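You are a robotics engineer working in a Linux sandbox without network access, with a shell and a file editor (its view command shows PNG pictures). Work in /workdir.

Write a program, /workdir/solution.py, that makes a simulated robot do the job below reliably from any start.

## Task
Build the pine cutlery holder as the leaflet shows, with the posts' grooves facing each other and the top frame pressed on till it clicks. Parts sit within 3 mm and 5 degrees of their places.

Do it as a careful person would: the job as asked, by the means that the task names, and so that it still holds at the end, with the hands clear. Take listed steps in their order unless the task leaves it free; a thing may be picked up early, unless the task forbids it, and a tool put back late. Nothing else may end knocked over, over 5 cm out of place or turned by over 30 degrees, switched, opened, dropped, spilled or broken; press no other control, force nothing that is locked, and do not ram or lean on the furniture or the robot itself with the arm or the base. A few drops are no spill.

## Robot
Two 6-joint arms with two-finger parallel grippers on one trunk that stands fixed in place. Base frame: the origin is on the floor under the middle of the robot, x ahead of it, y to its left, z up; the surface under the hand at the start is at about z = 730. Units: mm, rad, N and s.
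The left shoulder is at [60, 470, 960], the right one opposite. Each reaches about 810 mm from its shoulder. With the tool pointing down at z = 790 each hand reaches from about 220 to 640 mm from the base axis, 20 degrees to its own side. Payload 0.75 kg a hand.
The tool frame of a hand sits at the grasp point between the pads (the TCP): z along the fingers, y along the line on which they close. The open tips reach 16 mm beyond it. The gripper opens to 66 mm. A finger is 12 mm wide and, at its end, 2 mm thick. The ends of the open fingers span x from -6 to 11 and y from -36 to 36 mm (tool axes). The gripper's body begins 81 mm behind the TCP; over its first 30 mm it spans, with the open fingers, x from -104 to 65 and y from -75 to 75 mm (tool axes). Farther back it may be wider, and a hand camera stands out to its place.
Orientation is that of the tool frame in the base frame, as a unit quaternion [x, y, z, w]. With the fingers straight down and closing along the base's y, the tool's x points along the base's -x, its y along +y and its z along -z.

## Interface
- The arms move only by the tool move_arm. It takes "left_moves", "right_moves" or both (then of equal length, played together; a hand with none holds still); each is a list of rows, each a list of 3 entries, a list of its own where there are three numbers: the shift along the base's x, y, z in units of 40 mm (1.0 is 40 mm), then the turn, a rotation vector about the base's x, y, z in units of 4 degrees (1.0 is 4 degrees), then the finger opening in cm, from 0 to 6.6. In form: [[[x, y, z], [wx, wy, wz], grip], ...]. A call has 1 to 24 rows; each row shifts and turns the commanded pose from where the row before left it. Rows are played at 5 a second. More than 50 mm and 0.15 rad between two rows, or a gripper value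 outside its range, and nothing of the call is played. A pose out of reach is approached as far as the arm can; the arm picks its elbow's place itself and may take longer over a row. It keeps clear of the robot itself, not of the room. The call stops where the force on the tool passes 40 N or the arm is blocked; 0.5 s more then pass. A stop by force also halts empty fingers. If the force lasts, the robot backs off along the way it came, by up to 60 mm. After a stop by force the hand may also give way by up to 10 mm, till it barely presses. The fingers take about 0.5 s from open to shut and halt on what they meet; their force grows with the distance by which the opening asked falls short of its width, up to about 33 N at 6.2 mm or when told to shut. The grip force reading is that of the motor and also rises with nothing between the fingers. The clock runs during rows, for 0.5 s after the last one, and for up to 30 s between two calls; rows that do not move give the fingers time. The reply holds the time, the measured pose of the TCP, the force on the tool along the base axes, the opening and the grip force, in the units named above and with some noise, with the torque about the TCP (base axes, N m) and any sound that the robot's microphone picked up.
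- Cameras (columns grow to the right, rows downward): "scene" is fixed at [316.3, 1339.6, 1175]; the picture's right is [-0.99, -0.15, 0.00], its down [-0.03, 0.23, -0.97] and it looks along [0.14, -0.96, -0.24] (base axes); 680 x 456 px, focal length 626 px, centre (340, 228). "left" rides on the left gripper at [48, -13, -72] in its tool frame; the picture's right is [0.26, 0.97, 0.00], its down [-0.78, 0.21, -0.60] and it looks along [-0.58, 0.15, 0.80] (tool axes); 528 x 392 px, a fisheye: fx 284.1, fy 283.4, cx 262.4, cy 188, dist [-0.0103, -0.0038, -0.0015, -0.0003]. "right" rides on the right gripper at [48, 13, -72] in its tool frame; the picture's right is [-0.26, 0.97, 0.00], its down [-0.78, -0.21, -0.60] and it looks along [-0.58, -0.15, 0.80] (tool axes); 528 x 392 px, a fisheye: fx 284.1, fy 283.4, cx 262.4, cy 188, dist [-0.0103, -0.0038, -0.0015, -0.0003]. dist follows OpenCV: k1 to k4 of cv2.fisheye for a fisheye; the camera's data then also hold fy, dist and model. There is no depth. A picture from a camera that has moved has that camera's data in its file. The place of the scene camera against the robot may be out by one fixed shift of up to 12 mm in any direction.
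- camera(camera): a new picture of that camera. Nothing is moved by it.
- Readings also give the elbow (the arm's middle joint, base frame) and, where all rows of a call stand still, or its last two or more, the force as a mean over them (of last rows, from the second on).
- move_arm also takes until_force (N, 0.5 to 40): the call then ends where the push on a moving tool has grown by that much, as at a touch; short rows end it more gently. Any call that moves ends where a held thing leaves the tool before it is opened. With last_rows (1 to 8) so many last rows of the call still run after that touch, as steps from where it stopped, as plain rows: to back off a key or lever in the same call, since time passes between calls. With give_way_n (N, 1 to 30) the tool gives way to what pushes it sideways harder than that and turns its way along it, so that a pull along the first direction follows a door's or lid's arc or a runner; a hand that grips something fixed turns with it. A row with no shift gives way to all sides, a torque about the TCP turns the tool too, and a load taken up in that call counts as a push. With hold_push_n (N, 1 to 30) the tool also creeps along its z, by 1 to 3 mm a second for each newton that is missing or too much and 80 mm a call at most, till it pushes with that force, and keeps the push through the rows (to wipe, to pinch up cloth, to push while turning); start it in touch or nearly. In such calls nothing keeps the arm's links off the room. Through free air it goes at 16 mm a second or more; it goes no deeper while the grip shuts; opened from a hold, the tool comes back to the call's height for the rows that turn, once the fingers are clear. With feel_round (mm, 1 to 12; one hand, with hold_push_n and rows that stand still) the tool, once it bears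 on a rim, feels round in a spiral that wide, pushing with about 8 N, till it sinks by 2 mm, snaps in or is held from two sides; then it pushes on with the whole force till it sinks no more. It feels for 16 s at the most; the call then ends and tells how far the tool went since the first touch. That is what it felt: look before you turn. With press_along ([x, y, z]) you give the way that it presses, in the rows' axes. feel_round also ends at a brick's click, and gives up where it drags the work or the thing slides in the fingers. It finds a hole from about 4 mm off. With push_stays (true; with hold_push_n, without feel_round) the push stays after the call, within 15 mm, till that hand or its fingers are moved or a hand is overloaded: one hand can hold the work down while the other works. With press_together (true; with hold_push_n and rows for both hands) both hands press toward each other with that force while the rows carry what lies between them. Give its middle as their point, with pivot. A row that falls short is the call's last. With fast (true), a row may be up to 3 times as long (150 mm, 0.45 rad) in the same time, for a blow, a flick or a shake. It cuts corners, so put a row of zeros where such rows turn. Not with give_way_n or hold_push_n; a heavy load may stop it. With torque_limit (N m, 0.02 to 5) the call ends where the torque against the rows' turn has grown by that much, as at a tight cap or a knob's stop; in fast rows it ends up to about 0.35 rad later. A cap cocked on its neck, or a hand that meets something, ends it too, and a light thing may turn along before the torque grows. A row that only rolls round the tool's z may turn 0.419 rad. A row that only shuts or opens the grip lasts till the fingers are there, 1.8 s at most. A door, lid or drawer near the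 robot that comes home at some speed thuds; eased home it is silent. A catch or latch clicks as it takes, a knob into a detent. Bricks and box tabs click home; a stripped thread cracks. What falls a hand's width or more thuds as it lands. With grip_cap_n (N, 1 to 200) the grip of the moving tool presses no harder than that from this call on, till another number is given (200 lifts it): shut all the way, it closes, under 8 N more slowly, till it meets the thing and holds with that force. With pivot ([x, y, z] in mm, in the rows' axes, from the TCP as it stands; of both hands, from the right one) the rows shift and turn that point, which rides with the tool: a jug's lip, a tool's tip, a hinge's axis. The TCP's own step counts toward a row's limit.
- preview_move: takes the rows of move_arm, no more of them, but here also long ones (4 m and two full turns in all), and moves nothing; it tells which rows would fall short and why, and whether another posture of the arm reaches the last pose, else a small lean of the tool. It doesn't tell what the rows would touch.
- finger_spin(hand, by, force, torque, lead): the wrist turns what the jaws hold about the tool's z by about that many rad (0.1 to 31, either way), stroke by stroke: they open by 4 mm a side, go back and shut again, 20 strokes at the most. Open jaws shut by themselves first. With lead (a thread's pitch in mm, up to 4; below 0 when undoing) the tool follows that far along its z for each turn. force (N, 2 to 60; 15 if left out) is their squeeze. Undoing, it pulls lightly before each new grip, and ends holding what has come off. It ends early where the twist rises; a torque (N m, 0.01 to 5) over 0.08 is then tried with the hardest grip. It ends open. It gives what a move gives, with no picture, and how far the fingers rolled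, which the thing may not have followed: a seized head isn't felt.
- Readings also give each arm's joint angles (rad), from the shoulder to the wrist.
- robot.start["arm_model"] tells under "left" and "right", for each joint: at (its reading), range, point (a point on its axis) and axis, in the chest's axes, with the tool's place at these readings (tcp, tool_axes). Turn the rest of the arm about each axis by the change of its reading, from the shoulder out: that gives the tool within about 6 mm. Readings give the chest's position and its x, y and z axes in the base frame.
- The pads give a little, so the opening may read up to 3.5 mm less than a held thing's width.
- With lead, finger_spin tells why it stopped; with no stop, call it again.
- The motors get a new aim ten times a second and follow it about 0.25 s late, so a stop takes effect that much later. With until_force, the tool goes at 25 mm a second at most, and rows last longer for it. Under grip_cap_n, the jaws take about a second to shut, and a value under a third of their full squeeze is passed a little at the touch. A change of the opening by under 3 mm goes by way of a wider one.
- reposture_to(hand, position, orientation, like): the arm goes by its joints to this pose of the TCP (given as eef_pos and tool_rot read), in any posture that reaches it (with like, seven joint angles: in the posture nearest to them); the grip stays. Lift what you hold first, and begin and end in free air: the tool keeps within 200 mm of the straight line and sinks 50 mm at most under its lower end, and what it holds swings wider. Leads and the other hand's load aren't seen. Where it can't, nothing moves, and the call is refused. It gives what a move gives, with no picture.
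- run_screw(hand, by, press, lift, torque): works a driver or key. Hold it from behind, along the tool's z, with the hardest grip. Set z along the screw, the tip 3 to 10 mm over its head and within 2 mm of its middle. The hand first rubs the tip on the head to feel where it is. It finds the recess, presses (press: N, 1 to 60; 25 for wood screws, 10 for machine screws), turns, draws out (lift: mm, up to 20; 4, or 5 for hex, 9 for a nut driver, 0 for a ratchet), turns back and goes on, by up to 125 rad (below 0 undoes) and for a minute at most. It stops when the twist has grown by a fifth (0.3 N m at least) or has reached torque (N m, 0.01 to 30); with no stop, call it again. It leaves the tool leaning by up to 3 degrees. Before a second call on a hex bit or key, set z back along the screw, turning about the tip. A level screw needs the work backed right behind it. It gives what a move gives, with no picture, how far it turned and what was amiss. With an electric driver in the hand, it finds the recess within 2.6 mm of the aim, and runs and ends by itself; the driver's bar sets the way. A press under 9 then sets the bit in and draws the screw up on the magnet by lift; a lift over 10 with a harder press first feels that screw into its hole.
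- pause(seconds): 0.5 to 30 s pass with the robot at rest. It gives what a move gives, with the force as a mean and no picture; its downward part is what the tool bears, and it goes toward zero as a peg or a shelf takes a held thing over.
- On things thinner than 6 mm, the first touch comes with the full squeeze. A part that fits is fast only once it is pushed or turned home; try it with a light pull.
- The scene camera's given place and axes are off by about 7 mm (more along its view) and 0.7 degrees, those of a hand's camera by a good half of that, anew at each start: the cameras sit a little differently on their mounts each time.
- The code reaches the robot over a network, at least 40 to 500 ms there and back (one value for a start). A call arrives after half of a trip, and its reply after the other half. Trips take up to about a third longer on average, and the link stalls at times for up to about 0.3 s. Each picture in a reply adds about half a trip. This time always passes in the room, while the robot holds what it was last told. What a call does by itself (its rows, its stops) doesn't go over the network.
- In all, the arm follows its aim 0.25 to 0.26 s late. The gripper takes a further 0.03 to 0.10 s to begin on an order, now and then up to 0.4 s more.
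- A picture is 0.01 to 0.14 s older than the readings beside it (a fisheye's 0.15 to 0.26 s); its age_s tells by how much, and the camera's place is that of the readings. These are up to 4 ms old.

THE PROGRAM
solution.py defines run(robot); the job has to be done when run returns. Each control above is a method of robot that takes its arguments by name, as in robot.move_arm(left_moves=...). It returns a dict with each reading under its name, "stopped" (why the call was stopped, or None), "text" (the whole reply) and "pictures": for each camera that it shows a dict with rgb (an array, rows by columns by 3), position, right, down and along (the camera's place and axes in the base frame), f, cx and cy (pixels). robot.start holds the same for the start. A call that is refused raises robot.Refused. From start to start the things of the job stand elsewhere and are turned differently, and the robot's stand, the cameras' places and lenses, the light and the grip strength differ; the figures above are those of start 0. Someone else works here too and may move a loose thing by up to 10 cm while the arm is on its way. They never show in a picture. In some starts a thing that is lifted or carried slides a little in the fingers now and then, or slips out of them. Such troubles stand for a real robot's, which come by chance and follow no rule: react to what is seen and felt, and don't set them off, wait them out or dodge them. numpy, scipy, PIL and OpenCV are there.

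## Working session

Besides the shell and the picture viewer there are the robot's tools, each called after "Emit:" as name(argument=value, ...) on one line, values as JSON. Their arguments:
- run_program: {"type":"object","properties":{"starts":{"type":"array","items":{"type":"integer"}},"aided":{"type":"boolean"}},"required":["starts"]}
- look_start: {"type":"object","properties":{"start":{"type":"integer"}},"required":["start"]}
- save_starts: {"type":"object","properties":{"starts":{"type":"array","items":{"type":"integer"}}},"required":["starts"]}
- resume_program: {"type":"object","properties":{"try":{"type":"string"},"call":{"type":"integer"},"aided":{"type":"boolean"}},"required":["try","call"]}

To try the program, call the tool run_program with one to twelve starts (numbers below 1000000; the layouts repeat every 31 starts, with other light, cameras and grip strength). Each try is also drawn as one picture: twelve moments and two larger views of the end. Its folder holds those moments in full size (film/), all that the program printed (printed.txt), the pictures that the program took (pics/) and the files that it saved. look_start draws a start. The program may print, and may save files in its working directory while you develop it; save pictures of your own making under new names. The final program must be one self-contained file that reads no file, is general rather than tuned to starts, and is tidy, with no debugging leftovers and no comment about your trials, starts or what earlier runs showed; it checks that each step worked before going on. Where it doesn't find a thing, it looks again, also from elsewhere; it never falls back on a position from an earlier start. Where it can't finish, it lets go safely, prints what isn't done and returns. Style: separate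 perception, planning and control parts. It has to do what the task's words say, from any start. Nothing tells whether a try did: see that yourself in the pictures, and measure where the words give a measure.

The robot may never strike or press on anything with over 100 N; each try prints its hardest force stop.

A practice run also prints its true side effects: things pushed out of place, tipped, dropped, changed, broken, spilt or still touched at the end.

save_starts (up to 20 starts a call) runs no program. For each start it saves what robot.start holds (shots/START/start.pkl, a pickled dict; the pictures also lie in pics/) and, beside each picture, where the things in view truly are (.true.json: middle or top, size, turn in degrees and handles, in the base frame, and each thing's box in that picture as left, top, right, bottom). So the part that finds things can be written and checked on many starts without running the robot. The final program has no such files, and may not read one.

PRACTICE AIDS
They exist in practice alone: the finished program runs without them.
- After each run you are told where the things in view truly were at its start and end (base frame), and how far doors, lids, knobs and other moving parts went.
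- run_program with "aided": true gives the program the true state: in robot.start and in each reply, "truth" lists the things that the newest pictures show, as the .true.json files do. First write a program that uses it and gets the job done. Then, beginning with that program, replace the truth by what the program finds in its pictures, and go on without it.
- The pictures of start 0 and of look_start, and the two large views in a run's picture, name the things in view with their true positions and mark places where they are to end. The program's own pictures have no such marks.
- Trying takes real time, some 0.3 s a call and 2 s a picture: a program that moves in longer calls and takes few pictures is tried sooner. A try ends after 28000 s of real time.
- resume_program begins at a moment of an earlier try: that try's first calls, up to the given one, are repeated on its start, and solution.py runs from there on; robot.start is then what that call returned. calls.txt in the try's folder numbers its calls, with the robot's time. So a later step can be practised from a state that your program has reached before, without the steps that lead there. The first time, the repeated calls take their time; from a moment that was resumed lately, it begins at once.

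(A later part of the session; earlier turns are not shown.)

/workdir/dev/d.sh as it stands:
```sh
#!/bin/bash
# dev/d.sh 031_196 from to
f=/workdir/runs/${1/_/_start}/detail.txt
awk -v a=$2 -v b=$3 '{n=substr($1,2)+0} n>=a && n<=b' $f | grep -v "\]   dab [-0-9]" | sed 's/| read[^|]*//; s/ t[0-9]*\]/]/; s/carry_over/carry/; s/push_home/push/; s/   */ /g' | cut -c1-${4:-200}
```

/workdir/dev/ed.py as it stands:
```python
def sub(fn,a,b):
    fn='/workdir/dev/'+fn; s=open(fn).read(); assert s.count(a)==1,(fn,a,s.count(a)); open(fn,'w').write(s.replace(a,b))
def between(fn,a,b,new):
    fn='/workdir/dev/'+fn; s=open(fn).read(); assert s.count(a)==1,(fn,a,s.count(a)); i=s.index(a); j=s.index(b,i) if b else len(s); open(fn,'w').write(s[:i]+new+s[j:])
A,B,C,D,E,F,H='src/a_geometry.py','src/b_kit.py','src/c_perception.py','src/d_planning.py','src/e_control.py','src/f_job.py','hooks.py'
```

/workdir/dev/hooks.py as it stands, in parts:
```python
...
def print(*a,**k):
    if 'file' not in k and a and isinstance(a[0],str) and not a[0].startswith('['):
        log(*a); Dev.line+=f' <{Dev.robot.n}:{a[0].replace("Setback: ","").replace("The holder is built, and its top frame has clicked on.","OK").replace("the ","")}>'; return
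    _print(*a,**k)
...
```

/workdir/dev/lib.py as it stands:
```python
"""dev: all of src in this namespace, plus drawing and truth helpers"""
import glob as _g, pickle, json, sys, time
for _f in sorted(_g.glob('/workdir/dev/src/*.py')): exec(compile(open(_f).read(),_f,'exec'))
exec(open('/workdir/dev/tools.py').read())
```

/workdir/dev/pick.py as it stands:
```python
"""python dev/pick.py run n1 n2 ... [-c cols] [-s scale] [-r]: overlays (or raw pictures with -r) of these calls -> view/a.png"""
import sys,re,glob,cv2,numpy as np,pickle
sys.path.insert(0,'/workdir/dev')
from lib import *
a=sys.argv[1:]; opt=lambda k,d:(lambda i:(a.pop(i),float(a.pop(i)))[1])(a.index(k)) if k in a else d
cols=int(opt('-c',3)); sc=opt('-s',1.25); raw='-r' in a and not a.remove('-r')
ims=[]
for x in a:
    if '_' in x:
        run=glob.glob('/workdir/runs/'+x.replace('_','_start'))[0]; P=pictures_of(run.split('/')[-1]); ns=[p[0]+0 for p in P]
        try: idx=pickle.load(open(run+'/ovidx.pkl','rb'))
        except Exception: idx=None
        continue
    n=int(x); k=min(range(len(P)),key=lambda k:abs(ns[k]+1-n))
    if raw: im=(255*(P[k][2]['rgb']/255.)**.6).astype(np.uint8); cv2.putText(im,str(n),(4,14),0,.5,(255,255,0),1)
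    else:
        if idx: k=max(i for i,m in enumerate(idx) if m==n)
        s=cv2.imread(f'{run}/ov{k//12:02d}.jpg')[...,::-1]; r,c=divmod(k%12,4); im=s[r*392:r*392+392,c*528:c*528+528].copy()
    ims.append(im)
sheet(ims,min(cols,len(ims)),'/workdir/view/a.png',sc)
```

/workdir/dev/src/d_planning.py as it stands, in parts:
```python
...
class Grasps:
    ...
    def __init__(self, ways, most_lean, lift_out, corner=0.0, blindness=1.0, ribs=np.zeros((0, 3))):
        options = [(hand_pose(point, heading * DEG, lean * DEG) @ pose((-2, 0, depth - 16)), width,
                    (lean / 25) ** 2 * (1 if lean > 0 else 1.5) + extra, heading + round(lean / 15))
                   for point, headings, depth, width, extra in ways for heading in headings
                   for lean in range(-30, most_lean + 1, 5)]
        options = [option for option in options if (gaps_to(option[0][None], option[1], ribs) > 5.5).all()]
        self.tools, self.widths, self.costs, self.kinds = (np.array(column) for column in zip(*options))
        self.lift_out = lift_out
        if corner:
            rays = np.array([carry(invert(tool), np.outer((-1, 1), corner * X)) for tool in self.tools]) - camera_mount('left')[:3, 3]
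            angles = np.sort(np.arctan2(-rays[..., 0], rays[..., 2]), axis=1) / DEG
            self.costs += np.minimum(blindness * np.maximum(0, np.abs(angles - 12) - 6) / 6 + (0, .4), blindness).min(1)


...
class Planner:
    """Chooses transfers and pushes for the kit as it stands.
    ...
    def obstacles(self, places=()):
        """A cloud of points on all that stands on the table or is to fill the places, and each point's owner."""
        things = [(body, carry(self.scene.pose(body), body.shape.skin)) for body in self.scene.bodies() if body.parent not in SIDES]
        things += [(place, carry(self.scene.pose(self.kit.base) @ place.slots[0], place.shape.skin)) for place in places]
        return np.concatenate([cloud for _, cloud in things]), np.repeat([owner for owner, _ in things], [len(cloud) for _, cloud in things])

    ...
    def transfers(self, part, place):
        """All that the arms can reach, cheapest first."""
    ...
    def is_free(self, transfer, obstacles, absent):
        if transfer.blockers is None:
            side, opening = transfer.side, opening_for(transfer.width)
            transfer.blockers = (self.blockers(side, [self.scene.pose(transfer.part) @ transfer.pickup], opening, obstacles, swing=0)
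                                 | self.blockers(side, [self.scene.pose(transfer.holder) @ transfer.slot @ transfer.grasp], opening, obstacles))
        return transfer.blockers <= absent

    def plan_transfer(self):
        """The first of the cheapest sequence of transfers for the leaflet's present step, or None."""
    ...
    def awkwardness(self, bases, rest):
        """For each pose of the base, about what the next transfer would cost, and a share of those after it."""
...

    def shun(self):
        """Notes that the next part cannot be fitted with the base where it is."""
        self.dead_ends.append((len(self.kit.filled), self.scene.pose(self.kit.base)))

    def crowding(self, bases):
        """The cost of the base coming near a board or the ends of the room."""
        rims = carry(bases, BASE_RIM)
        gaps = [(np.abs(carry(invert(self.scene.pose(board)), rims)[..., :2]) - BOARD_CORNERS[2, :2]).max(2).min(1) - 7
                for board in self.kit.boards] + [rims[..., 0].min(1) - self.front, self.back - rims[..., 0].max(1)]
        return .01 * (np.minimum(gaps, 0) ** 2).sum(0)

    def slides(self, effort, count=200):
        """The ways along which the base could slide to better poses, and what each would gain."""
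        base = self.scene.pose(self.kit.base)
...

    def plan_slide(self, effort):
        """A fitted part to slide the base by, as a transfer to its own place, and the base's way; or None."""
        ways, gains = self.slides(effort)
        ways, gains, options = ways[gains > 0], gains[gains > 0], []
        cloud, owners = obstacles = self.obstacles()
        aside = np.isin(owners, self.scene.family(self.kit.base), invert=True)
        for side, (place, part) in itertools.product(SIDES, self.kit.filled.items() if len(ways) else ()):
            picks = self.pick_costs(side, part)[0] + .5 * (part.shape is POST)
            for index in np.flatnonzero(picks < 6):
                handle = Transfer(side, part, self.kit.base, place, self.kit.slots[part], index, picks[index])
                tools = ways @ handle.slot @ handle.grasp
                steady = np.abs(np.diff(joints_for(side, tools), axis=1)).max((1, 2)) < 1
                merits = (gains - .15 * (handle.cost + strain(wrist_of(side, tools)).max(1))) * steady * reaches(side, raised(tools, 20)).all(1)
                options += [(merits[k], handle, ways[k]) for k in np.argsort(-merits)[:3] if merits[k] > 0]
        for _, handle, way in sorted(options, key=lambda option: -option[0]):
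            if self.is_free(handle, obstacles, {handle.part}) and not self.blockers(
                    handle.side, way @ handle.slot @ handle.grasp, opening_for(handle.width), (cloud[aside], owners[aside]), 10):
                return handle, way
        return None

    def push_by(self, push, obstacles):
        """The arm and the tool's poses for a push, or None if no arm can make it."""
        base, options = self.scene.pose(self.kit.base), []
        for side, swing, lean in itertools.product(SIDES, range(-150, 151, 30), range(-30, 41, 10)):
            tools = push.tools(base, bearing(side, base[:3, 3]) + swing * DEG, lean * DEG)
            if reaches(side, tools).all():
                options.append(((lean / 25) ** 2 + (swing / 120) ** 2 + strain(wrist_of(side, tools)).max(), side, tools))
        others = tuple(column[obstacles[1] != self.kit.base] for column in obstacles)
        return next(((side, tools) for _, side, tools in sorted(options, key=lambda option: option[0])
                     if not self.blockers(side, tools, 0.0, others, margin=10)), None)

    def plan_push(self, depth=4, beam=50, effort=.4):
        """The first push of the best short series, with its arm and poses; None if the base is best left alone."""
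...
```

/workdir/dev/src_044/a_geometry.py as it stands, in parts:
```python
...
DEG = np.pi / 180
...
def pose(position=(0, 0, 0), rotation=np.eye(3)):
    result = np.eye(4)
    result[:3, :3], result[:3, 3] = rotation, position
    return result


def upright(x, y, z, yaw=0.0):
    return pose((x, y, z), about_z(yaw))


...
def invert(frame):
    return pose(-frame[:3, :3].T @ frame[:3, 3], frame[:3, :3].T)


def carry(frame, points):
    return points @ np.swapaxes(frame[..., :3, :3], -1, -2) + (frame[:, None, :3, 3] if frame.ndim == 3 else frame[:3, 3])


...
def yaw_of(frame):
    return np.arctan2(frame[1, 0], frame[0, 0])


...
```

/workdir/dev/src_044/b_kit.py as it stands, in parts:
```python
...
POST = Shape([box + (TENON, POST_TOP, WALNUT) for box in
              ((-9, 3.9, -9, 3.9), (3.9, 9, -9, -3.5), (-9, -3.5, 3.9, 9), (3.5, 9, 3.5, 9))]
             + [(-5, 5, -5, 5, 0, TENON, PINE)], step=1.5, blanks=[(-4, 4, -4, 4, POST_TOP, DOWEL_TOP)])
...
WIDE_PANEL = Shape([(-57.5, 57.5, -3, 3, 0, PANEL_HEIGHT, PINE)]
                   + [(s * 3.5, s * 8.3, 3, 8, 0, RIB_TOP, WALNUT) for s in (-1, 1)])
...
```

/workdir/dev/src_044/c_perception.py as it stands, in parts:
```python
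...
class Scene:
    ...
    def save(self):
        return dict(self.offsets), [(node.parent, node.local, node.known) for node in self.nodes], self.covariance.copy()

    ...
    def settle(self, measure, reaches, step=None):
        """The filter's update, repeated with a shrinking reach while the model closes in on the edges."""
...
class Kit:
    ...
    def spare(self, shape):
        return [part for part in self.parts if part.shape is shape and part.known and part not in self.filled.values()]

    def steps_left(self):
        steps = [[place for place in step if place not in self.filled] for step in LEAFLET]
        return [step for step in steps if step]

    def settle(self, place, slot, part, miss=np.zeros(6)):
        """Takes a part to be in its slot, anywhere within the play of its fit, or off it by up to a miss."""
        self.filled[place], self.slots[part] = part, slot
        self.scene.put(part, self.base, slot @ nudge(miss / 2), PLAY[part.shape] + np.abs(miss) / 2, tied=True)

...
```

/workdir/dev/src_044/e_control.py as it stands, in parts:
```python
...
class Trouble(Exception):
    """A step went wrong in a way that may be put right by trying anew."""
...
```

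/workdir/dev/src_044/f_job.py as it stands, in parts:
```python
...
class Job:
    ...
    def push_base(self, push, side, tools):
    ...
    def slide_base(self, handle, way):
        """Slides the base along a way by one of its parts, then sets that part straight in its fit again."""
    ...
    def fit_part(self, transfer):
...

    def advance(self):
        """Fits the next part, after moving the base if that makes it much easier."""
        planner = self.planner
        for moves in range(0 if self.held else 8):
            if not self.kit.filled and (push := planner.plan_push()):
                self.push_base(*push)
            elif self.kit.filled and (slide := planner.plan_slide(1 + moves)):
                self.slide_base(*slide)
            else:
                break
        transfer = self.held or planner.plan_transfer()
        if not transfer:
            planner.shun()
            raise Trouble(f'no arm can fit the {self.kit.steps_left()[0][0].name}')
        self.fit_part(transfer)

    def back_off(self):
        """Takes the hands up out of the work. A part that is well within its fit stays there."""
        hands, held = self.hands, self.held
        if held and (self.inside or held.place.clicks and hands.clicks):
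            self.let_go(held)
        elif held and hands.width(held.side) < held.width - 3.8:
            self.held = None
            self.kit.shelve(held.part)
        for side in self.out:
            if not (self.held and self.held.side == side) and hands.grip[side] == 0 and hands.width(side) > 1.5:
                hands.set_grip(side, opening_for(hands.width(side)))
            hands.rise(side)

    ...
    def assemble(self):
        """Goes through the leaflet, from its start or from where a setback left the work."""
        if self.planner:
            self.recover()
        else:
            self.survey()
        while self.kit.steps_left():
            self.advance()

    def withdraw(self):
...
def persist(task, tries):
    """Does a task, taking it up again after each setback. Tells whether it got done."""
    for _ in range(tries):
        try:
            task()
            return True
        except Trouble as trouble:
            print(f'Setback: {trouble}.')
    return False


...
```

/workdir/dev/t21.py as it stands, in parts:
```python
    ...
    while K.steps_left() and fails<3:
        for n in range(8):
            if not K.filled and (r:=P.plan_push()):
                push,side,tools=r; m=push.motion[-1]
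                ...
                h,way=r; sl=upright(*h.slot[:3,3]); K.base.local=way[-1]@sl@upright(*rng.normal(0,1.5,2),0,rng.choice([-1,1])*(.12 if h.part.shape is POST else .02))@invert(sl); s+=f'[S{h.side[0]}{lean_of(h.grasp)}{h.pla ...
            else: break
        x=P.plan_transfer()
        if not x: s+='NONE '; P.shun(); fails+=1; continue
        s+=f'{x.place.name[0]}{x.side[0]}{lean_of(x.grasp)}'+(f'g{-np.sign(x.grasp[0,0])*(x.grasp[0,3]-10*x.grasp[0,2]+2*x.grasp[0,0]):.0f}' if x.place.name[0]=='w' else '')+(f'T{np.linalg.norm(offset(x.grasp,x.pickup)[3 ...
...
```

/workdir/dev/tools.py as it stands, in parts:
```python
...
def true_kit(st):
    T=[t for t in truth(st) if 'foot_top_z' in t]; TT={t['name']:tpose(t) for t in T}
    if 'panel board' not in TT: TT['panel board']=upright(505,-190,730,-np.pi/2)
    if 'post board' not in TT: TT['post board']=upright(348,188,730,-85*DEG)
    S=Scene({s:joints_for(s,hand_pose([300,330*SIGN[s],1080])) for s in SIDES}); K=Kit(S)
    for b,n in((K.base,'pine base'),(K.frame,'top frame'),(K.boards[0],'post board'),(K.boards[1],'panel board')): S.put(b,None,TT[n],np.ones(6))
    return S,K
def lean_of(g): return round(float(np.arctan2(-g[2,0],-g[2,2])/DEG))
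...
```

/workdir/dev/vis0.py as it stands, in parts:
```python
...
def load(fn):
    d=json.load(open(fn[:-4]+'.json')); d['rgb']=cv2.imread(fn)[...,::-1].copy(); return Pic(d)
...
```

```bash
cd /workdir; grep -B6 -A6 "left the tool" runs/011_start12/printed.txt | cut -c1-250 | head -40; echo; grep -n "Setback\|==\|shut\|!" runs/024_start134/detail.txt | cut -c1-200 | sed -n '14,40p'; echo; grep -h "thud" runs/*/detail.txt | cut -c1-200; grep -l thud runs/*/detail.txt
```

```text
lower [ 0.45 -0.72 11.32 -0.07  0.11  0.19] t108 F[-1.6  0.6  3.2] T[0.06 0.11 0.  ] w17.1
 seen [ 0.53 -0.71 11.25 -0.09  0.12 -0.25]
in [ 0.6  -0.38  1.67 -0.19  0.24 -0.23] t111 F[ 1.3 -0.3  2.6] T[ 0.04  0.07 -0.04] w17.1
push 4 [ 0.69 -0.04 -0.23  0.03  0.25 -0.11] t113 F[-2.3  3.7 11.1] T[-0.12 -0.13  0.02] w17.1
push 8 [  0.86   6.78 -12.36   1.19   0.01   0.02] t114 F[ 3.4 -6.6 13.5] T[-0.09  0.1   0.01] w17.1
 seen [  0.14   5.32 -13.07   3.87   0.59   1.98] [-1.45 -1.35 -0.75  2.93  1.45  2.81]
   ! 63 116.8 stopped in row 5 (left hand): the held thing left the tool; the commanded pose is now the measured one ['stopped in row 5 (left hand): the held thing left the tool; the commanded pose is now the measured one']
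push 14 [ 16.98  30.72 -51.96   8.34  -2.78   2.65] t117 F[ 3.5 -5.2 -1.1] T[ 0.06  0.04 -0.03] w0.1
push 20 [ 22.2   38.97 -60.82   9.67  -3.56   3.2 ] t118 F[ 2.6 -1.9  5.9] T[ 0.04  0.11 -0.02] w0.1
 seen [ 19.07  37.33 -61.66  10.32  -4.98   1.57] [-1.77 -1.44 -1.36  3.75  0.33  2.87]
relaxed [-8.38  0.86 -4.52  3.69 -0.42  0.02] t121 F[ 0.3 -0.3 -4. ] T[-0.07  0.01  0.09] w0.1
final [-10.37  -2.62  -0.97   1.31   0.25   0.77] [(95.0, 0.83, 0.71), (80.0, 0.85, 0.94)]
== post 1 lean 10 off 0

91:[207 t424] Setback: the base is not where it should be.
102:[239 t503] == corner post right part 2 lean 0 at [ 0.  2. 86.] slot [-62.  37.] cost 0.5
103:[244 t517] Setback: the base is not where it should be.
112:[272 t583] == corner post right part 2 lean 0 at [ 0.  2. 86.] slot [-62.  37.] cost 0.5
113:[277 t598] Setback: the base is not where it should be.
124:[311 t682] Setback: the base was not found.
136:[348 t775] == corner post right part 2 lean 0 at [ 0.  2. 86.] slot [-62.  37.] cost 0.5
137:[353 t790] Setback: the base is not where it should be.
147:[383 t862] == corner post right part 2 lean 0 at [ 0.  2. 86.] slot [-62.  37.] cost 0.5
148:[388 t876] Setback: the base is not where it should be.
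158:[418 t948] == corner post right part 2 lean 0 at [ 0.  2. 86.] slot [-62.  37.] cost 0.5
159:[423 t963] Setback: the base is not where it should be.
166:[445 t1013]    ! stopped in row 21 (right hand): the held thing left the tool; the commanded pose is now the measured one ['heard: thud, thud', 'stopped in row 21 (right hand): the held thing left
167:[445 t1019] Setback: the right arm's move ended early: stopped in row 21 (right hand): the held thing left the tool; the commanded pose is now the measured one.
173:[461 t1057] == corner post right part 2 lean 0 at [ 0.  2. 86.] slot [-62.  37.] cost 0.5
174:[464 t1064] Setback: the part 2 is not where it should be.
181:[484 t1112] == corner post right part 2 lean 0 at [ 0.  2. 86.] slot [-62.  37.] cost 0.5
182:[488 t1123] Setback: the part 2 is not where it should be.
183:[491 t1132]  cl10:15b1 [Sr0c] <105:part 2 is not where it should be.> <130:base is not where it should be.> <155:base is not where it should be.> <179:base is not where it should be.> <207:base is

[445 t1013]    ! stopped in row 21 (right hand): the held thing left the tool; the commanded pose is now the measured one ['heard: thud, thud', 'stopped in row 21 (right hand): the held thing left the
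[491 t1132]  cl10:15b1 [Sr0c] <105:part 2 is not where it should be.> <130:base is not where it should be.> <155:base is not where it should be.> <179:base is not where it should be.> <207:base is not
[907 t1399]    !  ['heard: thud']
[929 t1460]  Pl30 <24:base is not where it was.> cl0:9 cl10:11 cl0:2 [Sl0c] <257:corner post stuck on its way down.> <289:corner post stuck on its way down.> <324:corner post stuck on its way down.> <
runs/024_start134/detail.txt
runs/024_start150/detail.txt
```

```bash
cd /workdir; python - <<'EOF'
import pickle,sys
sys.path.insert(0,'dev')
for r,a,b in (('024_start127',440,446),('031_start188',391,398)):
    L=pickle.load(open(f'runs/{r}/log.pkl','rb'))
    if isinstance(L,dict): L=L['log']
    if isinstance(L,tuple): L=L[-1]
    for k in range(a,b):
        n,arg,o=L[k]
        if n=='camera': continue
        rows=arg.get('right_moves',[])
        print(r,k+1,n,len(rows),o['time'],o['right_eef_pos'],o['right_grip_width'],o['right_grasp_force'],o['right_contact_force'],o['stopped'])
        if o['stopped']: print([[round(x*40,1) for x in r_[0]]+[r_[2]] for r_ in rows])
EOF
python dev/pick.py 024_127 444 -c 1 -s 1; cp view/a.png view/b.png;  python dev/pick.py 031_188 392 395 409 -c 3 -s 1
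```

```text
024_start127 442 move_arm 1 727.0 [447.2, -327.2, 767.3] 10.7 33.1 [1.6, 1.1, -0.4] None
024_start127 443 move_arm 7 729.2 [445.6, -327.2, 779.0] 10.7 33.4 [2.4, 0.9, -3.3] None
024_start127 445 move_arm 6 732.1 [445.7, -328.2, 899.5] 0.1 25.5 [3.1, 1.1, 1.6] stopped in row 6 (right hand): the held thing left the tool; the commanded pose is now the measured one
[[2.0, 1.4, 11.5, 0.0], [-0.8, -0.5, 19.1, 0.0], [-0.9, -0.7, 28.3, 0.0], [-1.1, -0.8, 31.6, 0.0], [-1.0, -0.6, 25.6, 0.0], [-0.5, -0.3, 9.8, 0.0]]
024_start127 446 move_arm 4 733.7 [445.2, -328.2, 899.6] 0.1 26.1 [2.6, 1.2, -2.9] None
031_start188 393 move_arm 1 648.8 [438.5, -496.5, 760.0] 13.0 21.2 [1.7, -0.8, 0.0] None
031_start188 394 move_arm 7 650.9 [438.6, -497.4, 772.5] 13.0 20.6 [-1.3, -0.7, -1.4] None
031_start188 396 move_arm 6 653.4 [438.5, -497.1, 898.4] 0.0 16.4 [0.4, -0.6, -4.2] None
031_start188 397 move_arm 22 654.2 [438.3, -497.1, 898.8] 0.0 16.7 [-2.1, 0.0, 0.8] stopped in row 1 (right hand): the held thing left the tool; the commanded pose is now the measured one
[[0.7, 3.8, 0.1, 0.0], [0.3, 7.0, -8.4, 0.0], [2.1, 11.3, 0.1, 0.0], [2.3, 15.5, 0.2, 0.0], [2.0, 19.6, 0.1, 0.0], [1.1, 23.3, 0.2, 0.0], [-0.5, 26.4, 0.2, 0.0], [-2.5, 28.7, 0.2, 0.0], [-5.0, 30.3, 0.2, 0.0], [-3.8, 15.5, 0.1, 0.0], [-3.8, 15.5, 0.1, 0.0], [-5.1, 15.2, 0.0, 0.0], [-5.1, 15.2, 0.0, 0.0], [-12.3, 29.4, 0.1, 0.0], [-14.0, 27.1, 0.1, 0.0], [-14.7, 24.3, 0.0, 0.0], [-14.6, 20.9, 0.1, 0.0], [-13.6, 17.3, -0.0, 0.0], [-11.6, 13.5, -0.1, 0.0], [-8.9, 9.6, 0.0, 0.0], [-5.6, 5.8, 0.0, 0.0], [-1.9, 1.9, 0.0, 0.0]]
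031_start188 398 move_arm 4 655.7 [439.3, -496.7, 900.8] 0.0 16.1 [3.6, -0.4, -2.6] None
```

View /workdir/view/a.png

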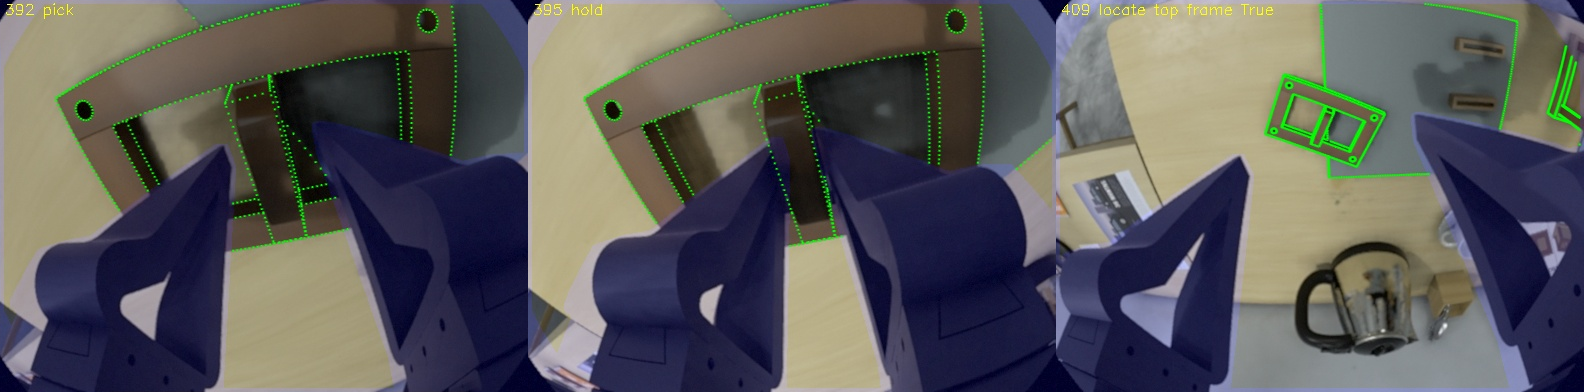

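```bash
cd /workdir; python - <<'EOF'
import pickle,sys,glob
import numpy as np
for r,a,b in (('024_start134',440,447),):
    L=pickle.load(open(f'runs/{r}/log.pkl','rb'))
    if isinstance(L,dict): L=L['log']
    if isinstance(L,tuple): L=L[-1]
    for k in range(a,b):
        n,arg,o=L[k]
        if n=='camera': continue
        rows=arg.get('right_moves',[])
        print(r,k+1,n,len(rows),o['time'],o['right_eef_pos'],o['right_grip_width'],o['right_grasp_force'],o['right_contact_force'],o['stopped'])
        if o['stopped']: print([[round(x*40,1) for x in r_[0]]+[r_[2]] for r_ in rows])
EOF
grep -n "shut" runs/031_start188/detail.txt runs/024_start134/detail.txt runs/024_start127/detail.txt; grep -B3 -A3 "thud" runs/024_start150/detail.txt | cut -c1-200 | head -8
```

```text
024_start134 441 move_arm 1 1007.6 [146.5, -314.9, 1170.3] 16.8 33.0 [0.0, -1.2, -2.7] None
024_start134 443 move_arm 20 1013.1 [313.5, -417.8, 1041.3] 16.8 32.9 [1.0, 0.3, -0.4] None
024_start134 445 move_arm 21 1018.9 [204.5, -161.7, 1040.2] 0.2 25.8 [0.8, 0.1, 1.3] stopped in row 21 (right hand): the held thing left the tool; the commanded pose is now the measured one
[[2.6, 4.4, 0.6, 0.0], [0.5, 5.8, 0.2, 0.0], [0.6, 9.6, 0.3, 0.0], [0.2, 13.2, 0.4, 0.0], [-0.7, 16.6, 0.4, 0.0], [-1.9, 19.5, 0.4, 0.0], [-4.1, 21.6, 0.4, 0.0], [-6.4, 23.1, 0.2, 0.0], [-8.8, 23.7, 0.1, 0.0], [-11.0, 23.3, -0.0, 0.0], [-12.9, 22.0, -0.2, 0.0], [-14.0, 20.0, -0.3, 0.0], [-14.2, 17.4, -0.4, 0.0], [-13.4, 14.4, -0.4, 0.0], [-11.7, 11.2, -0.4, 0.0], [-9.0, 7.9, -0.3, 0.0], [-5.7, 4.8, -0.2, 0.0], [-2.0, 1.6, -0.1, 0.0], [-0.0, -0.0, 0.0, 0.0], [-0.0, -0.0, 0.0, 0.0], [0.0, -2.2, 1.1, 0.0]]
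024_start134 446 move_arm 4 1020.3 [204.7, -162.1, 1040.7] 0.2 25.9 [0.0, -0.5, -3.3] None
024_start134 447 move_arm 24 1025.7 [252.5, -467.3, 1084.0] 0.2 26.0 [-0.3, -0.6, 0.3] None
runs/031_start188/detail.txt:11:[30 t62] shut 17.4 20.0
runs/031_start188/detail.txt:31:[62 t107] shut 17.3 21.2
runs/031_start188/detail.txt:43:[85 t142] shut 17.4 20.9
runs/031_start188/detail.txt:66:[120 t199] shut 17.1 21.3
runs/031_start188/detail.txt:86:[157 t260] shut 17.2 21.0
runs/031_start188/detail.txt:104:[188 t318] shut 4.9 20.8
runs/031_start188/detail.txt:132:[233 t388] shut 4.7 21.1
runs/031_start188/detail.txt:163:[282 t476] shut 5.2 20.8
runs/031_start188/detail.txt:184:[318 t532] shut 5.2 21.3
runs/031_start188/detail.txt:204:[353 t583] shut 5.0 21.4
runs/031_start188/detail.txt:228:[393 t649] shut 13.0 21.2
runs/031_start188/detail.txt:239:[418 t701] shut 13.4 20.4
runs/024_start134/detail.txt:14:[41 t85] shut 17.2 33.1
runs/024_start134/detail.txt:53:[101 t176] shut 17.1 33.2
runs/024_start127/detail.txt:10:[26 t55] shut 16.9 32.7
runs/024_start127/detail.txt:29:[59 t107] shut 17.1 32.8
runs/024_start127/detail.txt:41:[81 t145] shut 16.8 33.2
runs/024_start127/detail.txt:73:[130 t229] shut 17.0 33.2
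runs/024_start127/detail.txt:95:[169 t291] shut 17.3 33.2
runs/024_start127/detail.txt:115:[204 t345] shut 5.1 33.0
runs/024_start127/detail.txt:149:[263 t442] shut 4.5 32.9
runs/024_start127/detail.txt:173:[310 t516] shut 4.8 32.9
runs/024_start127/detail.txt:197:[352 t578] shut 5.0 32.5
runs/024_start127/detail.txt:222:[396 t657] shut 4.8 33.2
runs/024_start127/detail.txt:248:[442 t727] shut 10.7 33.1
[904 t1397]   push_home dz -20.0 h 10.2 seen -3.64 0.18 9.82 -0.56 0.42 -1.20 | read -3.8 -0.1 10.0 | held -1.11 0.68 6.51 -0.05 20.23 1.26 | F [ 1. -3.  7.] 0.86 0.79
[906 t1399]   push_home dz -13.7 h 5.7 seen -5.46 -0.11 1.67 -0.16 4.16 -0.73 | read -0.4 -1.3 -0.1 | held -2.24 0.51 6.89 0.34 16.43 1.31 | F [-1.  3. 16.] 0.79 0.81
[906 t1399] Setback: the wide panel stuck on its way down.
[907 t1399]    !  ['heard: thud']
[909 t1408] locate post board False
[911 t1412] locate post board True 365.81 291.09 730.34 0.00 -0.00 -75.41 post board:63/0.89/1.00
[915 t1422] locate panel board True 353.92 -240.18 729.59 -0.03 -0.01 -89.70 panel board:78/0.97/0.89
--
```

```bash
cd /workdir; dev/d.sh 044_253 245 262 150; python dev/pick.py 044_253 249 251 253 -c 3 -s 1; cp view/a.png view/b.png; dev/d.sh 042_218 0 999 150 | grep -c .; python dev/pick.py 044_269 517 523 525 -c 3 -s 1; python - <<'EOF'
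from PIL import Image
a,b=Image.open('/workdir/view/b.png'),Image.open('/workdir/view/a.png')
c=Image.new('RGB',(a.width,a.height+b.height)); c.paste(a,(0,0)); c.paste(b,(0,a.height)); c.save('/workdir/view/a.png')
EOF
```

```text
[245] look pick held 1.96 0.03 -0.22 0.15 0.53 0.10 part 6:44/0.79/0.91 p4,p12
[250] carry h 126.1 seen -1.08 4.95 125.49 0.39 0.67 -0.56 | held 2.17 0.08 -0.30 -0.07 0.56 0.07 | F [-1. -1. 0.] 0.81 0.88 b5,p0,p10,p35,p35
[252] carry h 101.9 seen 0.89 0.77 101.81 -0.27 0.06 -0.03 | held 2.28 0.09 -0.44 -0.07 0.51 0.06 | F [ 2. -4. 0.] 0.77 0.86 b1,p0,p10,p35,p35
[254] dab h 104.5 seen -1.04 0.20 104.38 0.16 -0.13 0.02 | held 2.40 0.10 -0.62 -0.11 0.49 0.05 | F [ 0. -2. 2.] 0.71 0.87 b1,p0,p10,p35,p35
[256] lower h 92.2 seen -0.48 -1.33 92.00 0.05 -0.17 0.17 | held 2.46 0.09 -0.72 -0.11 0.47 0.03 | F [ 0. -1. 2.] 0.70 0.86 b1,p0,p10,p35,p35
[258] dab h 90.8 seen 1.14 -1.01 90.72 -0.04 -0.07 0.00 | held 2.50 0.11 -0.80 -0.10 0.53 0.00 | F [-0. -0. 2.] 0.65 0.84 b1,p0,p10,p35,p35
[260] dab h 91.5 seen 0.34 -0.30 91.44 0.09 -0.04 0.13 | held 2.55 0.11 -0.84 -0.10 0.56 -0.02 | F [ 1. -1. 3.] 0.63 0.87 b1,p0,p10,p35,p35
[262] lower h 85.2 seen -0.01 -0.62 85.15 0.02 -0.01 -0.23 | held 2.58 0.13 -0.82 -0.10 0.54 -0.03 | F [ 1. -2. 2.] 0.61 0.85 b1,p0,p10,p35,p35
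283Traceback (most recent call last):
  File "/workdir/dev/pick.py", line 17, in <module>
    if idx: k=max(i for i,m in enumerate(idx) if m==n)
              ~~~^^^^^^^^^^^^^^^^^^^^^^^^^^^^^^^^^^^^^
ValueError: max() iterable argument is empty
```

```bash
cd /workdir; python dev/pick.py 044_253 250 258 262 -c 3 -s 1; cp view/a.png view/b.png; python dev/pick.py 044_269 517 523 525 -c 3 -s 1; python - <<'EOF'
from PIL import Image
a,b=Image.open('/workdir/view/b.png'),Image.open('/workdir/view/a.png')
c=Image.new('RGB',(a.width,a.height+b.height)); c.paste(a,(0,0)); c.paste(b,(0,a.height)); c.save('/workdir/view/a.png')
EOF
```

```text
(no output)
```

View /workdir/view/a.png

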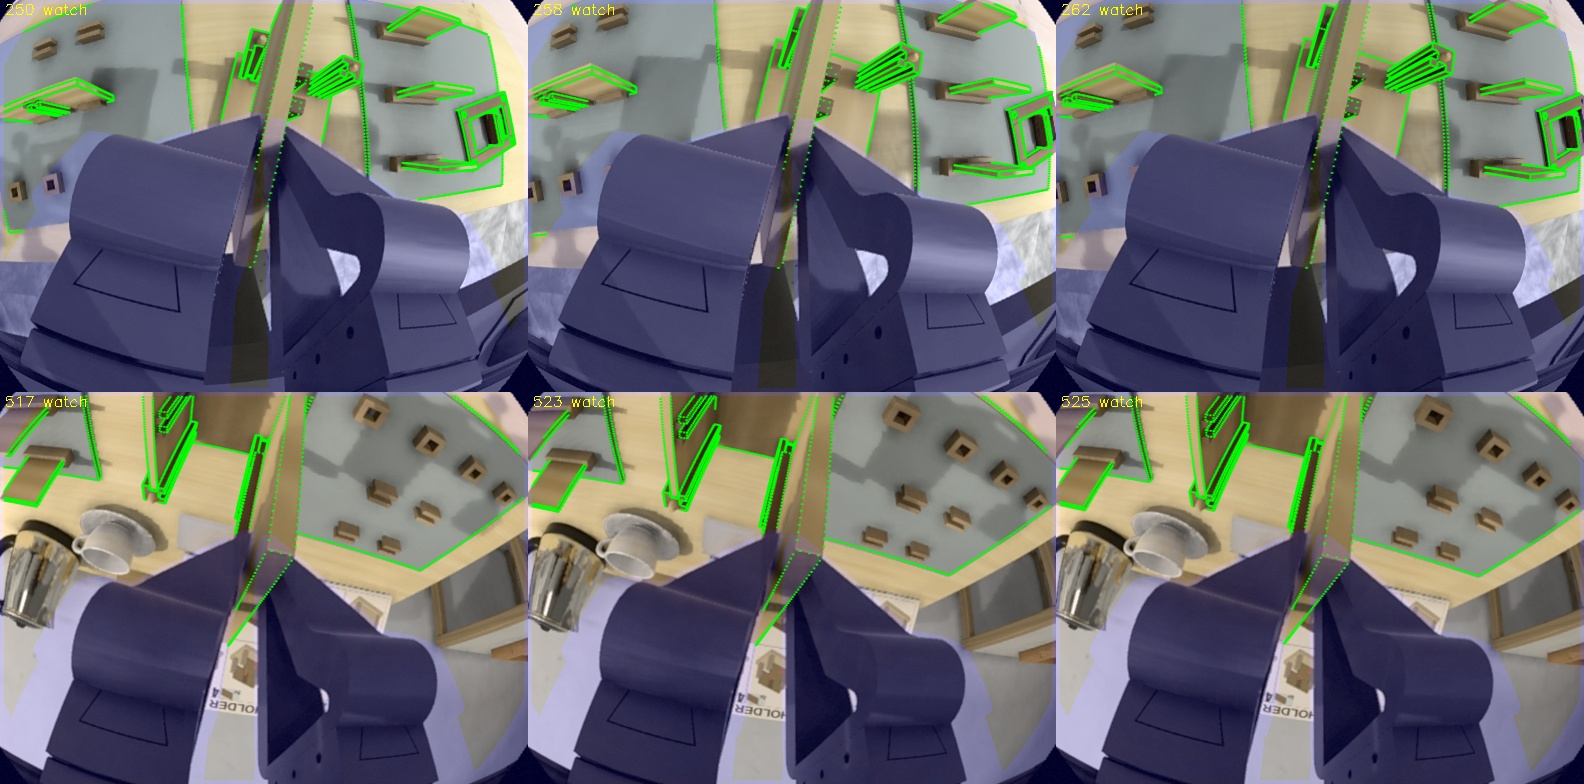

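```bash
cd /workdir/dev; python - <<'EOF'
from ed import *
sub(D, '''np.minimum(blindness * np.maximum(0, np.abs(angles - 12) - 6) / 6 + (0, .4), blindness).min(1)''', '''np.minimum(blindness * np.maximum(0, np.abs(angles - 12) - 6) / 6 + (0, .4), 1.5 * blindness).min(1)''')
sub(F, '''    """Does a task, taking it up again after each setback. Tells whether it got done."""''', '''    """Does a task, taking it up again after each setback or numerical failure. Tells whether it got done."""''')
sub(F, '''        except Trouble as trouble:
            print(f'Setback''', '''        except (Trouble, ValueError) as trouble:
            print(f'Setback''')
EOF
(timeout 570 python t21.py 3 $(seq 0 15) > /tmp/a.txt &  timeout 570 python t21.py 3 $(seq 16 30) > /tmp/b.txt; wait); cat /tmp/a.txt /tmp/b.txt | sed 's/([0-9,-]*)\]/]/g'
```

```text
 0 Pl10 cl5 cl10 cl0 cl0 wl0g-27 wl0g-27 er-10 [Sl0w] er5 dr-15 tr10  worst 1.1 (5s)
 1 Pr10 Pr0 Pr0 cl5 cl15 cr15 cr30 wl10g-39 [Sr0w] wl10g-39 er5 er-5 dr0 tr0  worst 2.7 (6s)
 2 cl5 [Sl5c] cl0 cl10 cr20 wl0g-27 wl5g-39 er0 er-5 dr0 tr0  worst 0.9 (4s)
 3 Pl20 cl5 cl0 cl0 cl15 wl0g-34 wl0g-27 er0 [Sr0e] er5 dr5 tr5  worst 0.7 (5s)
 4 cl0 cl0 cl0 cl0 wl0g-27 wl0g-27 er0 [Sl0e] er5 dr0 tr0  worst 0.3 (3s)
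 5 Pr20 Pr10 cl10 cr35 cr15 cl30 [Sr0c] wl10g-39 wl-30g34 er5 er-5 dr-5 tr0  worst 4.4 (4s)
 6 Pr30 Pr20 cl0 [Sr0c] cl0 cl10 cr20 [Sl0c] wl5g-39 wl10g-39 er5 er-5 dr-5 tr0  worst 1.5 (6s)
 7 Pr40 Pl30 cl0 [Sl0c] cl10 cl0 cl15 wl0g-27 wl0g-27 er-5 er-15 dr5 tr5  worst 1.3 (6s)
 8 Pr0 Pl30 Pl10 Pr0 Pl10 Pl20 Pr0 Pr40 cl15 [Sl15c] cl0 cl15 [Sl25c] cl5 wl10g-39 wl10g-39 [Sl5c] er-5 er-15 dr5 tr0  worst 1.4 (9s)
 9 cl5 [Sl5c] cl0 cl-5 cl15 wl0g-27 wl0g-34 er0 er-5 dr-5 tr0  worst 0.7 (3s)
10 Pr10 cl0 cr-5 cl15 [Sr0c] NONE [Sr0c] NONE [Sr0c] cl0 wl0g-34 wl5g-39 er-5 er-5 dr-5 tr0  worst 0.9 (4s)
11 cl0 cl15 cl0 cl15 wl0g-27 wl0g-27 er5 er-15 dr5 tr10  worst 0.9 (2s)
12 cl5 cl0 cl0 cl0 wl0g-27 wl0g-27 [Sl0w] er0 er5 dr0 tr0  worst 0.3 (4s)
13 Pr20 cl10 [Sr0c] cl5 [Sr0c] cl15 [Sr10c] cl0 wl5g-39 wl-30g34 er-5 er5 dr-5 tr0  worst 4.6 (6s)
14 Pl30 Pl30 cl5 cl0 cl0 cl15 wl0g-27 wl5g-39 er-10 el25 dr25 tr20  worst 1.7 (3s)
15 Pr0 cl0 cl0 cl15 cl25 wl0g-27 wl5g-39 er5 er0 dr0 tr0  worst 1.6 (4s)
16 Pr20 Pr20 Pr0 Pr-20 cl5 [Sr10c] cl0 cl10 cr20 wl5g-39 wl-30g34T6 er0 er-5 dr-5 tr0  worst 9.8 (7s)
17 Pl20 Pl10 cl15 [Sl15c] cl0 cl0 cl20 wl0g-27 wl5g-39 er25 [Sl5w] er-15 dr-30 tr25  worst 3.5 (6s)
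18 Pl10 cl0 cl0 cl10 cl0 wl0g-27 wl5g-39 er0 er-15 dr5 tr-5  worst 1.0 (3s)
19 Pl10 Pl10 cl0 cl0 cl20 cl20 wl0g-34 wl0g-39 [Sl0w] er30 er30 dr30 tr30  worst 3.6 (5s)
20 cl0 cl0 cl0 cl10 wl0g-27 wl0g-27 er5 el10 dr-10 tr10  worst 1.1 (3s)
21 Pr0 Pr30 Pr30 Pr20 cl30 [Sr0c] cl10 cl25 [Sr0c] cl10 wl-30g34 [Sr5c] wl-30g34 [Sr0w] er5 er-5 dr0 tr0  worst 5.2 (7s)
22 cl5 [Sr0c] cl5 cl0 cr10 wl0g-34 wl10g-39 er-5 er-5 dr-5 tr0  worst 1.3 (4s)
23 Pr0 Pr10 cl0 cl10 cl0 cr15 wl0g-27 wl10g-39 er0 er-5 dr-5 tr0  worst 1.4 (4s)
24 Pr40 cl45 [Sl45c] cl0 cl0 cl25 wl5g-39 wl10g-39T3 er5 [Sr0w] er0 dr10 tr5  worst 5.3 (4s)
25 Pl30 cl0 cl0 cl10 cl20 wl0g-27 wl5g-39 er0 er5 dr5 tr0  worst 1.3 (3s)
26 Pl30 cl0 cl0 cl15 cl20 wl5g-39 wl0g-27 er-5 [Sr0e] er5 dr0 tr0  worst 1.2 (4s)
27 Pr10 cl5 [Sr0c] cl0 cl10 cr5 wl5g-39 [Sr0w] wl5g-39 er0 er-5 dr-5 tr0  worst 0.5 (5s)
28 Pr0 cl5 cl10 cr5 cr20 [Sr0c] wl5g-39 wl20g27 er-5 er-5 dr-5 tr-5  worst 1.4 (4s)
29 Pr10 cl0 cl10 cl15 cl0 wl0g-27 wl0g-27 er5 er-5 dr-5 tr0  worst 0.5 (3s)
30 Pr0 cl0 cl10 [Sr0c] cl0 cl0 wl5g-39 wl10g-39 er5 er-5 dr-5 tr0  worst 1.2 (4s)
```

```bash
cd /workdir/dev; python - <<'EOF'
from ed import *
sub(D, '''    def shun(self):
        """Notes that the next part cannot be fitted with the base where it is."""
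        self.dead_ends.append((len(self.kit.filled), self.scene.pose(self.kit.base)))
''', '''    def shun(self):
        """Notes that the next part cannot be fitted with the base where it is."""
        self.dead_ends.append((len(self.kit.filled), self.scene.pose(self.kit.base)))

    def try_out(self, base):
        """The next transfer as it would be with the base in this pose, which is shunned if there is none."""
        stands, self.kit.base.local = self.kit.base.local, base
        transfer = self.plan_transfer()
        if not transfer:
            self.shun()
        self.kit.base.local = stands
        return transfer
''')
sub(D, '''    def plan_slide(self, effort):
        """A fitted part to slide the base by, as a transfer to its own place, and the base's way; or None."""
''', '''    def best_slide(self, effort):
        """A fitted part to slide the base by, as a transfer to its own place, and the base's way; or None."""
''')
sub(D, '''    def push_by(self, push, obstacles):''', '''    def plan_slide(self, effort, tries=8):
        """The best slide after which nothing is in the way of the next transfer, if one is found in so many tries."""
        for _ in range(tries):
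            slide = self.best_slide(effort)
            if not slide or self.try_out(slide[1][-1]):
                break
        return slide

    def push_by(self, push, obstacles):''')
between(F, '''    def advance(self):''', '''    def back_off(self):''', '''    def prepare(self):
        """Returns the next transfer, after moving the base if that makes it much easier."""
        kit, planner = self.kit, self.planner
        transfer = planner.try_out(kit.base.local)
        for moves in range(8):
            if not kit.filled and (push := planner.plan_push()):
                self.push_base(*push)
            elif kit.filled and (slide := planner.plan_slide(1 + moves)):
                self.slide_base(*slide)
            else:
                break
            transfer = planner.try_out(kit.base.local)
        if not transfer:
            raise Trouble(f'no arm can fit the {kit.steps_left()[0][0].name}')
        return transfer

''')
sub(F, '''            self.advance()
''', '''            self.fit_part(self.held or self.prepare())
''')
EOF
grep -n "def back_off" -B22 -A3 src/f_job.py | head -40
python - <<'EOF'
import re
s=open('/workdir/dev/t21.py').read()
s=s.replace("        for n in range(8):\n","        x=P.try_out(K.base.local)\n        for n in range(8):\n").replace("            else: break\n        x=P.plan_transfer()\n","            else: break\n            x=P.try_out(K.base.local)\n").replace("s+='NONE '; P.shun();","s+='NONE ';")
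open('/workdir/dev/t21.py','w').write(s)
EOF
(timeout 570 python t21.py 3 $(seq 0 15) > /tmp/a.txt &  timeout 570 python t21.py 3 $(seq 16 30) > /tmp/b.txt; wait); cat /tmp/a.txt /tmp/b.txt | sed 's/([0-9,-]*)\]/]/g' | awk '{ if ($0 ~ /NONE/ || $1==10 || $1==16 || $1==21) print; else print $1, $(NF-1), $NF}' | tr '\n' ';'
```

```text
315-    def put_back(self):
316-        self.held.turn_back()
317-        self.fit_part(self.held)
318-
319-    # ---- the whole
320-
321-    def prepare(self):
322-        """Returns the next transfer, after moving the base if that makes it much easier."""
323-        kit, planner = self.kit, self.planner
324-        transfer = planner.try_out(kit.base.local)
325-        for moves in range(8):
326-            if not kit.filled and (push := planner.plan_push()):
327-                self.push_base(*push)
328-            elif kit.filled and (slide := planner.plan_slide(1 + moves)):
329-                self.slide_base(*slide)
330-            else:
331-                break
332-            transfer = planner.try_out(kit.base.local)
333-        if not transfer:
334-            raise Trouble(f'no arm can fit the {kit.steps_left()[0][0].name}')
335-        return transfer
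336-
337:    def back_off(self):
338-        """Takes the hands up out of the work. A part that is well within its fit stays there."""
339-        hands, held = self.hands, self.held
340-        if held and (self.inside or held.place.clicks and hands.clicks):
0 1.1 (5s);1 2.7 (6s);2 0.9 (4s);3 0.7 (5s);4 0.3 (3s);5 4.4 (4s);6 1.5 (6s);7 1.3 (6s);8 1.4 (10s);9 0.7 (4s);10 Pr10 cl0 cr-5 cl15 cl40 wl5g-39 wr20g-39 er-5 er-5 dr-5 tr0  worst 5.4 (4s);11 0.9 (3s);12 0.3 (5s);13 4.6 (6s);14 1.7 (4s);15 1.7 (4s);16 Pr20 Pr20 Pr0 Pr-20 cl5 [Sr10c] cl0 cl10 cr20 wl5g-39 wl-30g34T6 er0 er-5 dr-5 tr0  worst 9.8 (7s);17 3.5 (6s);18 1.0 (3s);19 3.6 (5s);20 1.1 (3s);21 Pr0 Pr30 Pr30 Pr20 cl30 [Sr0c] cl10 cl25 [Sr0c] cl10 wl-30g34 [Sr5c] wl-30g34 [Sr0w] er5 er-5 dr0 tr0  worst 5.2 (7s);22 1.3 (4s);23 1.4 (4s);24 5.3 (5s);25 1.3 (4s);26 1.2 (5s);27 0.5 (6s);28 1.4 (5s);29 0.5 (4s);30 1.2 (5s);
```

```bash
cd /workdir/dev; cat > t50.py <<'EOF'
from lib import *
import lib
st=int(sys.argv[1]); rng=np.random.default_rng(int(sys.argv[2]))
fb=lambda b:f'({b[0,3]:.0f},{b[1,3]:.0f},{yaw_of(b)/DEG:.0f})'
f=Planner.try_out
def g(P,b):
    x=f(P,b); print('   try',fb(b),f'awk {P.awkwardness(b[None],.5)[0]:.1f}',x and f'{x.place.name[0]}{x.side[0]}{lean_of(x.grasp)} {x.cost:.1f}'); return x
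Planner.try_out=g
S,K=true_kit(st); P=Planner(K); print('front',P.front,'back',P.back); fails=0
while len(K.steps_left())>3 and fails<3:
    x=P.try_out(K.base.local)
    for n in range(8):
        if not K.filled and (r:=P.plan_push()):
            push,side,tools=r; m=push.motion[-1]
            K.base.local=K.base.local@upright(*(m[:2,3]*rng.normal(.9,.1)+rng.normal(0,2,2)),0,yaw_of(m)*rng.normal(1,.2)+rng.normal(0,.04)); print('push')
        elif K.filled and (r:=P.plan_slide(1+n)):
            h,way=r; sl=upright(*h.slot[:3,3]); K.base.local=way[-1]@sl@upright(*rng.normal(0,1.5,2),0,rng.choice([-1,1])*(.12 if h.part.shape is POST else .02))@invert(sl); print('slide')
        else: break
        x=P.try_out(K.base.local)
    if not x: print('NONE'); fails+=1; continue
    print('FIT',x.place.name,x.side,lean_of(x.grasp),f'{x.cost:.1f}',x.part.name,S.pose(x.part)[:2,3].round(),carry(K.base.local,x.slot[:3,3])[:2].round()); K.settle(x.place,x.slot,x.part)
EOF
python t50.py 10 1; python t50.py 10 2
```

```text
front 205.0 back 465.64173007671286
   try (382,-103,-4) awk 2.3 cr0 0.1
push
   try (308,-84,-16) awk 0.8 cl0 0.1
FIT corner post left 0 0.1 part 3 [216. 125.] [259. -31.]
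   try (308,-84,-16) awk 1.1 cr0 0.1
FIT corner post right 0 0.1 part 4 [214.  59.] [ 358. -137.]
   try (308,-84,-16) awk 1.2 cl10 0.5
FIT corner post left 10 0.5 part 2 [218. 191.] [ 239. -102.]
   try (308,-84,-16) awk 1.3 cl20 1.3
FIT corner post left 20 1.3 part 1 [221. 257.] [378. -66.]
   try (308,-84,-16) awk 1.8 wl5 0.4
FIT wide panel left 5 0.4 part 6 [387. 151.] [319. -49.]
   try (308,-84,-16) awk 3.0 wr20 5.4
FIT wide panel right 20 5.4 part 5 [302. 154.] [ 298. -120.]
front 205.0 back 465.64173007671286
   try (382,-103,-4) awk 2.3 cr0 0.1
push
   try (307,-86,-10) awk 0.8 cl0 0.1
FIT corner post left 0 0.1 part 3 [216. 125.] [252. -39.]
   try (307,-86,-10) awk 1.0 cr0 0.1
FIT corner post right 0 0.1 part 4 [214.  59.] [ 362. -133.]
   try (307,-86,-10) awk 1.2 cl15 0.6
FIT corner post left 15 0.6 part 2 [218. 191.] [ 240. -112.]
   try (307,-86,-10) awk 1.1 cl20 1.2
FIT corner post left 20 1.2 part 1 [221. 257.] [374. -60.]
   try (307,-86,-10) awk 1.9 wl5 0.4
FIT wide panel left 5 0.4 part 6 [387. 151.] [313. -49.]
   try (307,-86,-10) awk 3.0 wr20 5.3
FIT wide panel right 20 5.3 part 5 [302. 154.] [ 301. -122.]
```

```bash
cd /workdir/dev; cat > t51.py <<'EOF'
from lib import *
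rng=np.random.default_rng(1)
fb=lambda b:f'({b[0,3]:.0f},{b[1,3]:.0f},{yaw_of(b)/DEG:.0f})'
S,K=true_kit(10); P=Planner(K); K.base.local=upright(308,-84,730,-16*DEG)
for k in range(5):
    x=P.plan_transfer(); K.settle(x.place,x.slot,x.part)
ways,gains=P.slides(1)
print(len(ways),[(fb(ways[k][-1]),round(gains[k],2)) for k in np.argsort(-gains)[:12]])
place=K.steps_left()[0][0]; part=K.spare(WIDE_PANEL)[0]; ob=P.obstacles([place])
for t in P.transfers(part,place)[:12]:
    fr=P.is_free(t,ob,{part,place}); print(t.side,lean_of(t.grasp),t.grasp[:3,3].round(),f'{t.cost:.1f}',fr,[getattr(b,'name',b) for b in t.blockers])
EOF
python t51.py
```

```text
131 [('(284,-92,-88)', np.float64(-0.14)), ('(296,-92,-88)', np.float64(-0.2)), ('(284,-92,-100)', np.float64(-0.25)), ('(260,-92,-88)', np.float64(-0.29)), ('(272,-92,-88)', np.float64(-0.29)), ('(308,-92,-88)', np.float64(-0.34)), ('(296,-92,-100)', np.float64(-0.36)), ('(296,-92,-76)', np.float64(-0.39)), ('(272,-92,-100)', np.float64(-0.47)), ('(308,-92,-100)', np.float64(-0.51)), ('(284,-92,-76)', np.float64(-0.51)), ('(320,-92,-88)', np.float64(-0.53))]
right -30 [-31.  -0.  78.] 4.4 False [None, 'part 6', 'part 3']
left -30 [-31.  -0.  78.] 4.5 False [None, 'part 6', 'part 3']
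right -30 [-36.  -0.  78.] 5.3 False [None, 'part 6', 'part 3']
right 20 [-34.   0.  79.] 5.4 True []
left -30 [-36.  -0.  78.] 5.4 False [None, 'part 6', 'part 3']
right 15 [-34.   0.  78.] 5.7 True []
right -25 [-32.  -0.  78.] 5.9 False [None, 'part 6', 'part 3']
right 30 [-27.   0.  80.] 6.1 False [None]
left 30 [-27.   0.  80.] 6.6 False [None]
right 30 [-32.   0.  80.] 6.7 False [None]
right 20 [-29.   0.  79.] 6.8 True []
right -25 [-37.  -0.  78.] 6.8 False [None, 'part 6', 'part 3']
```

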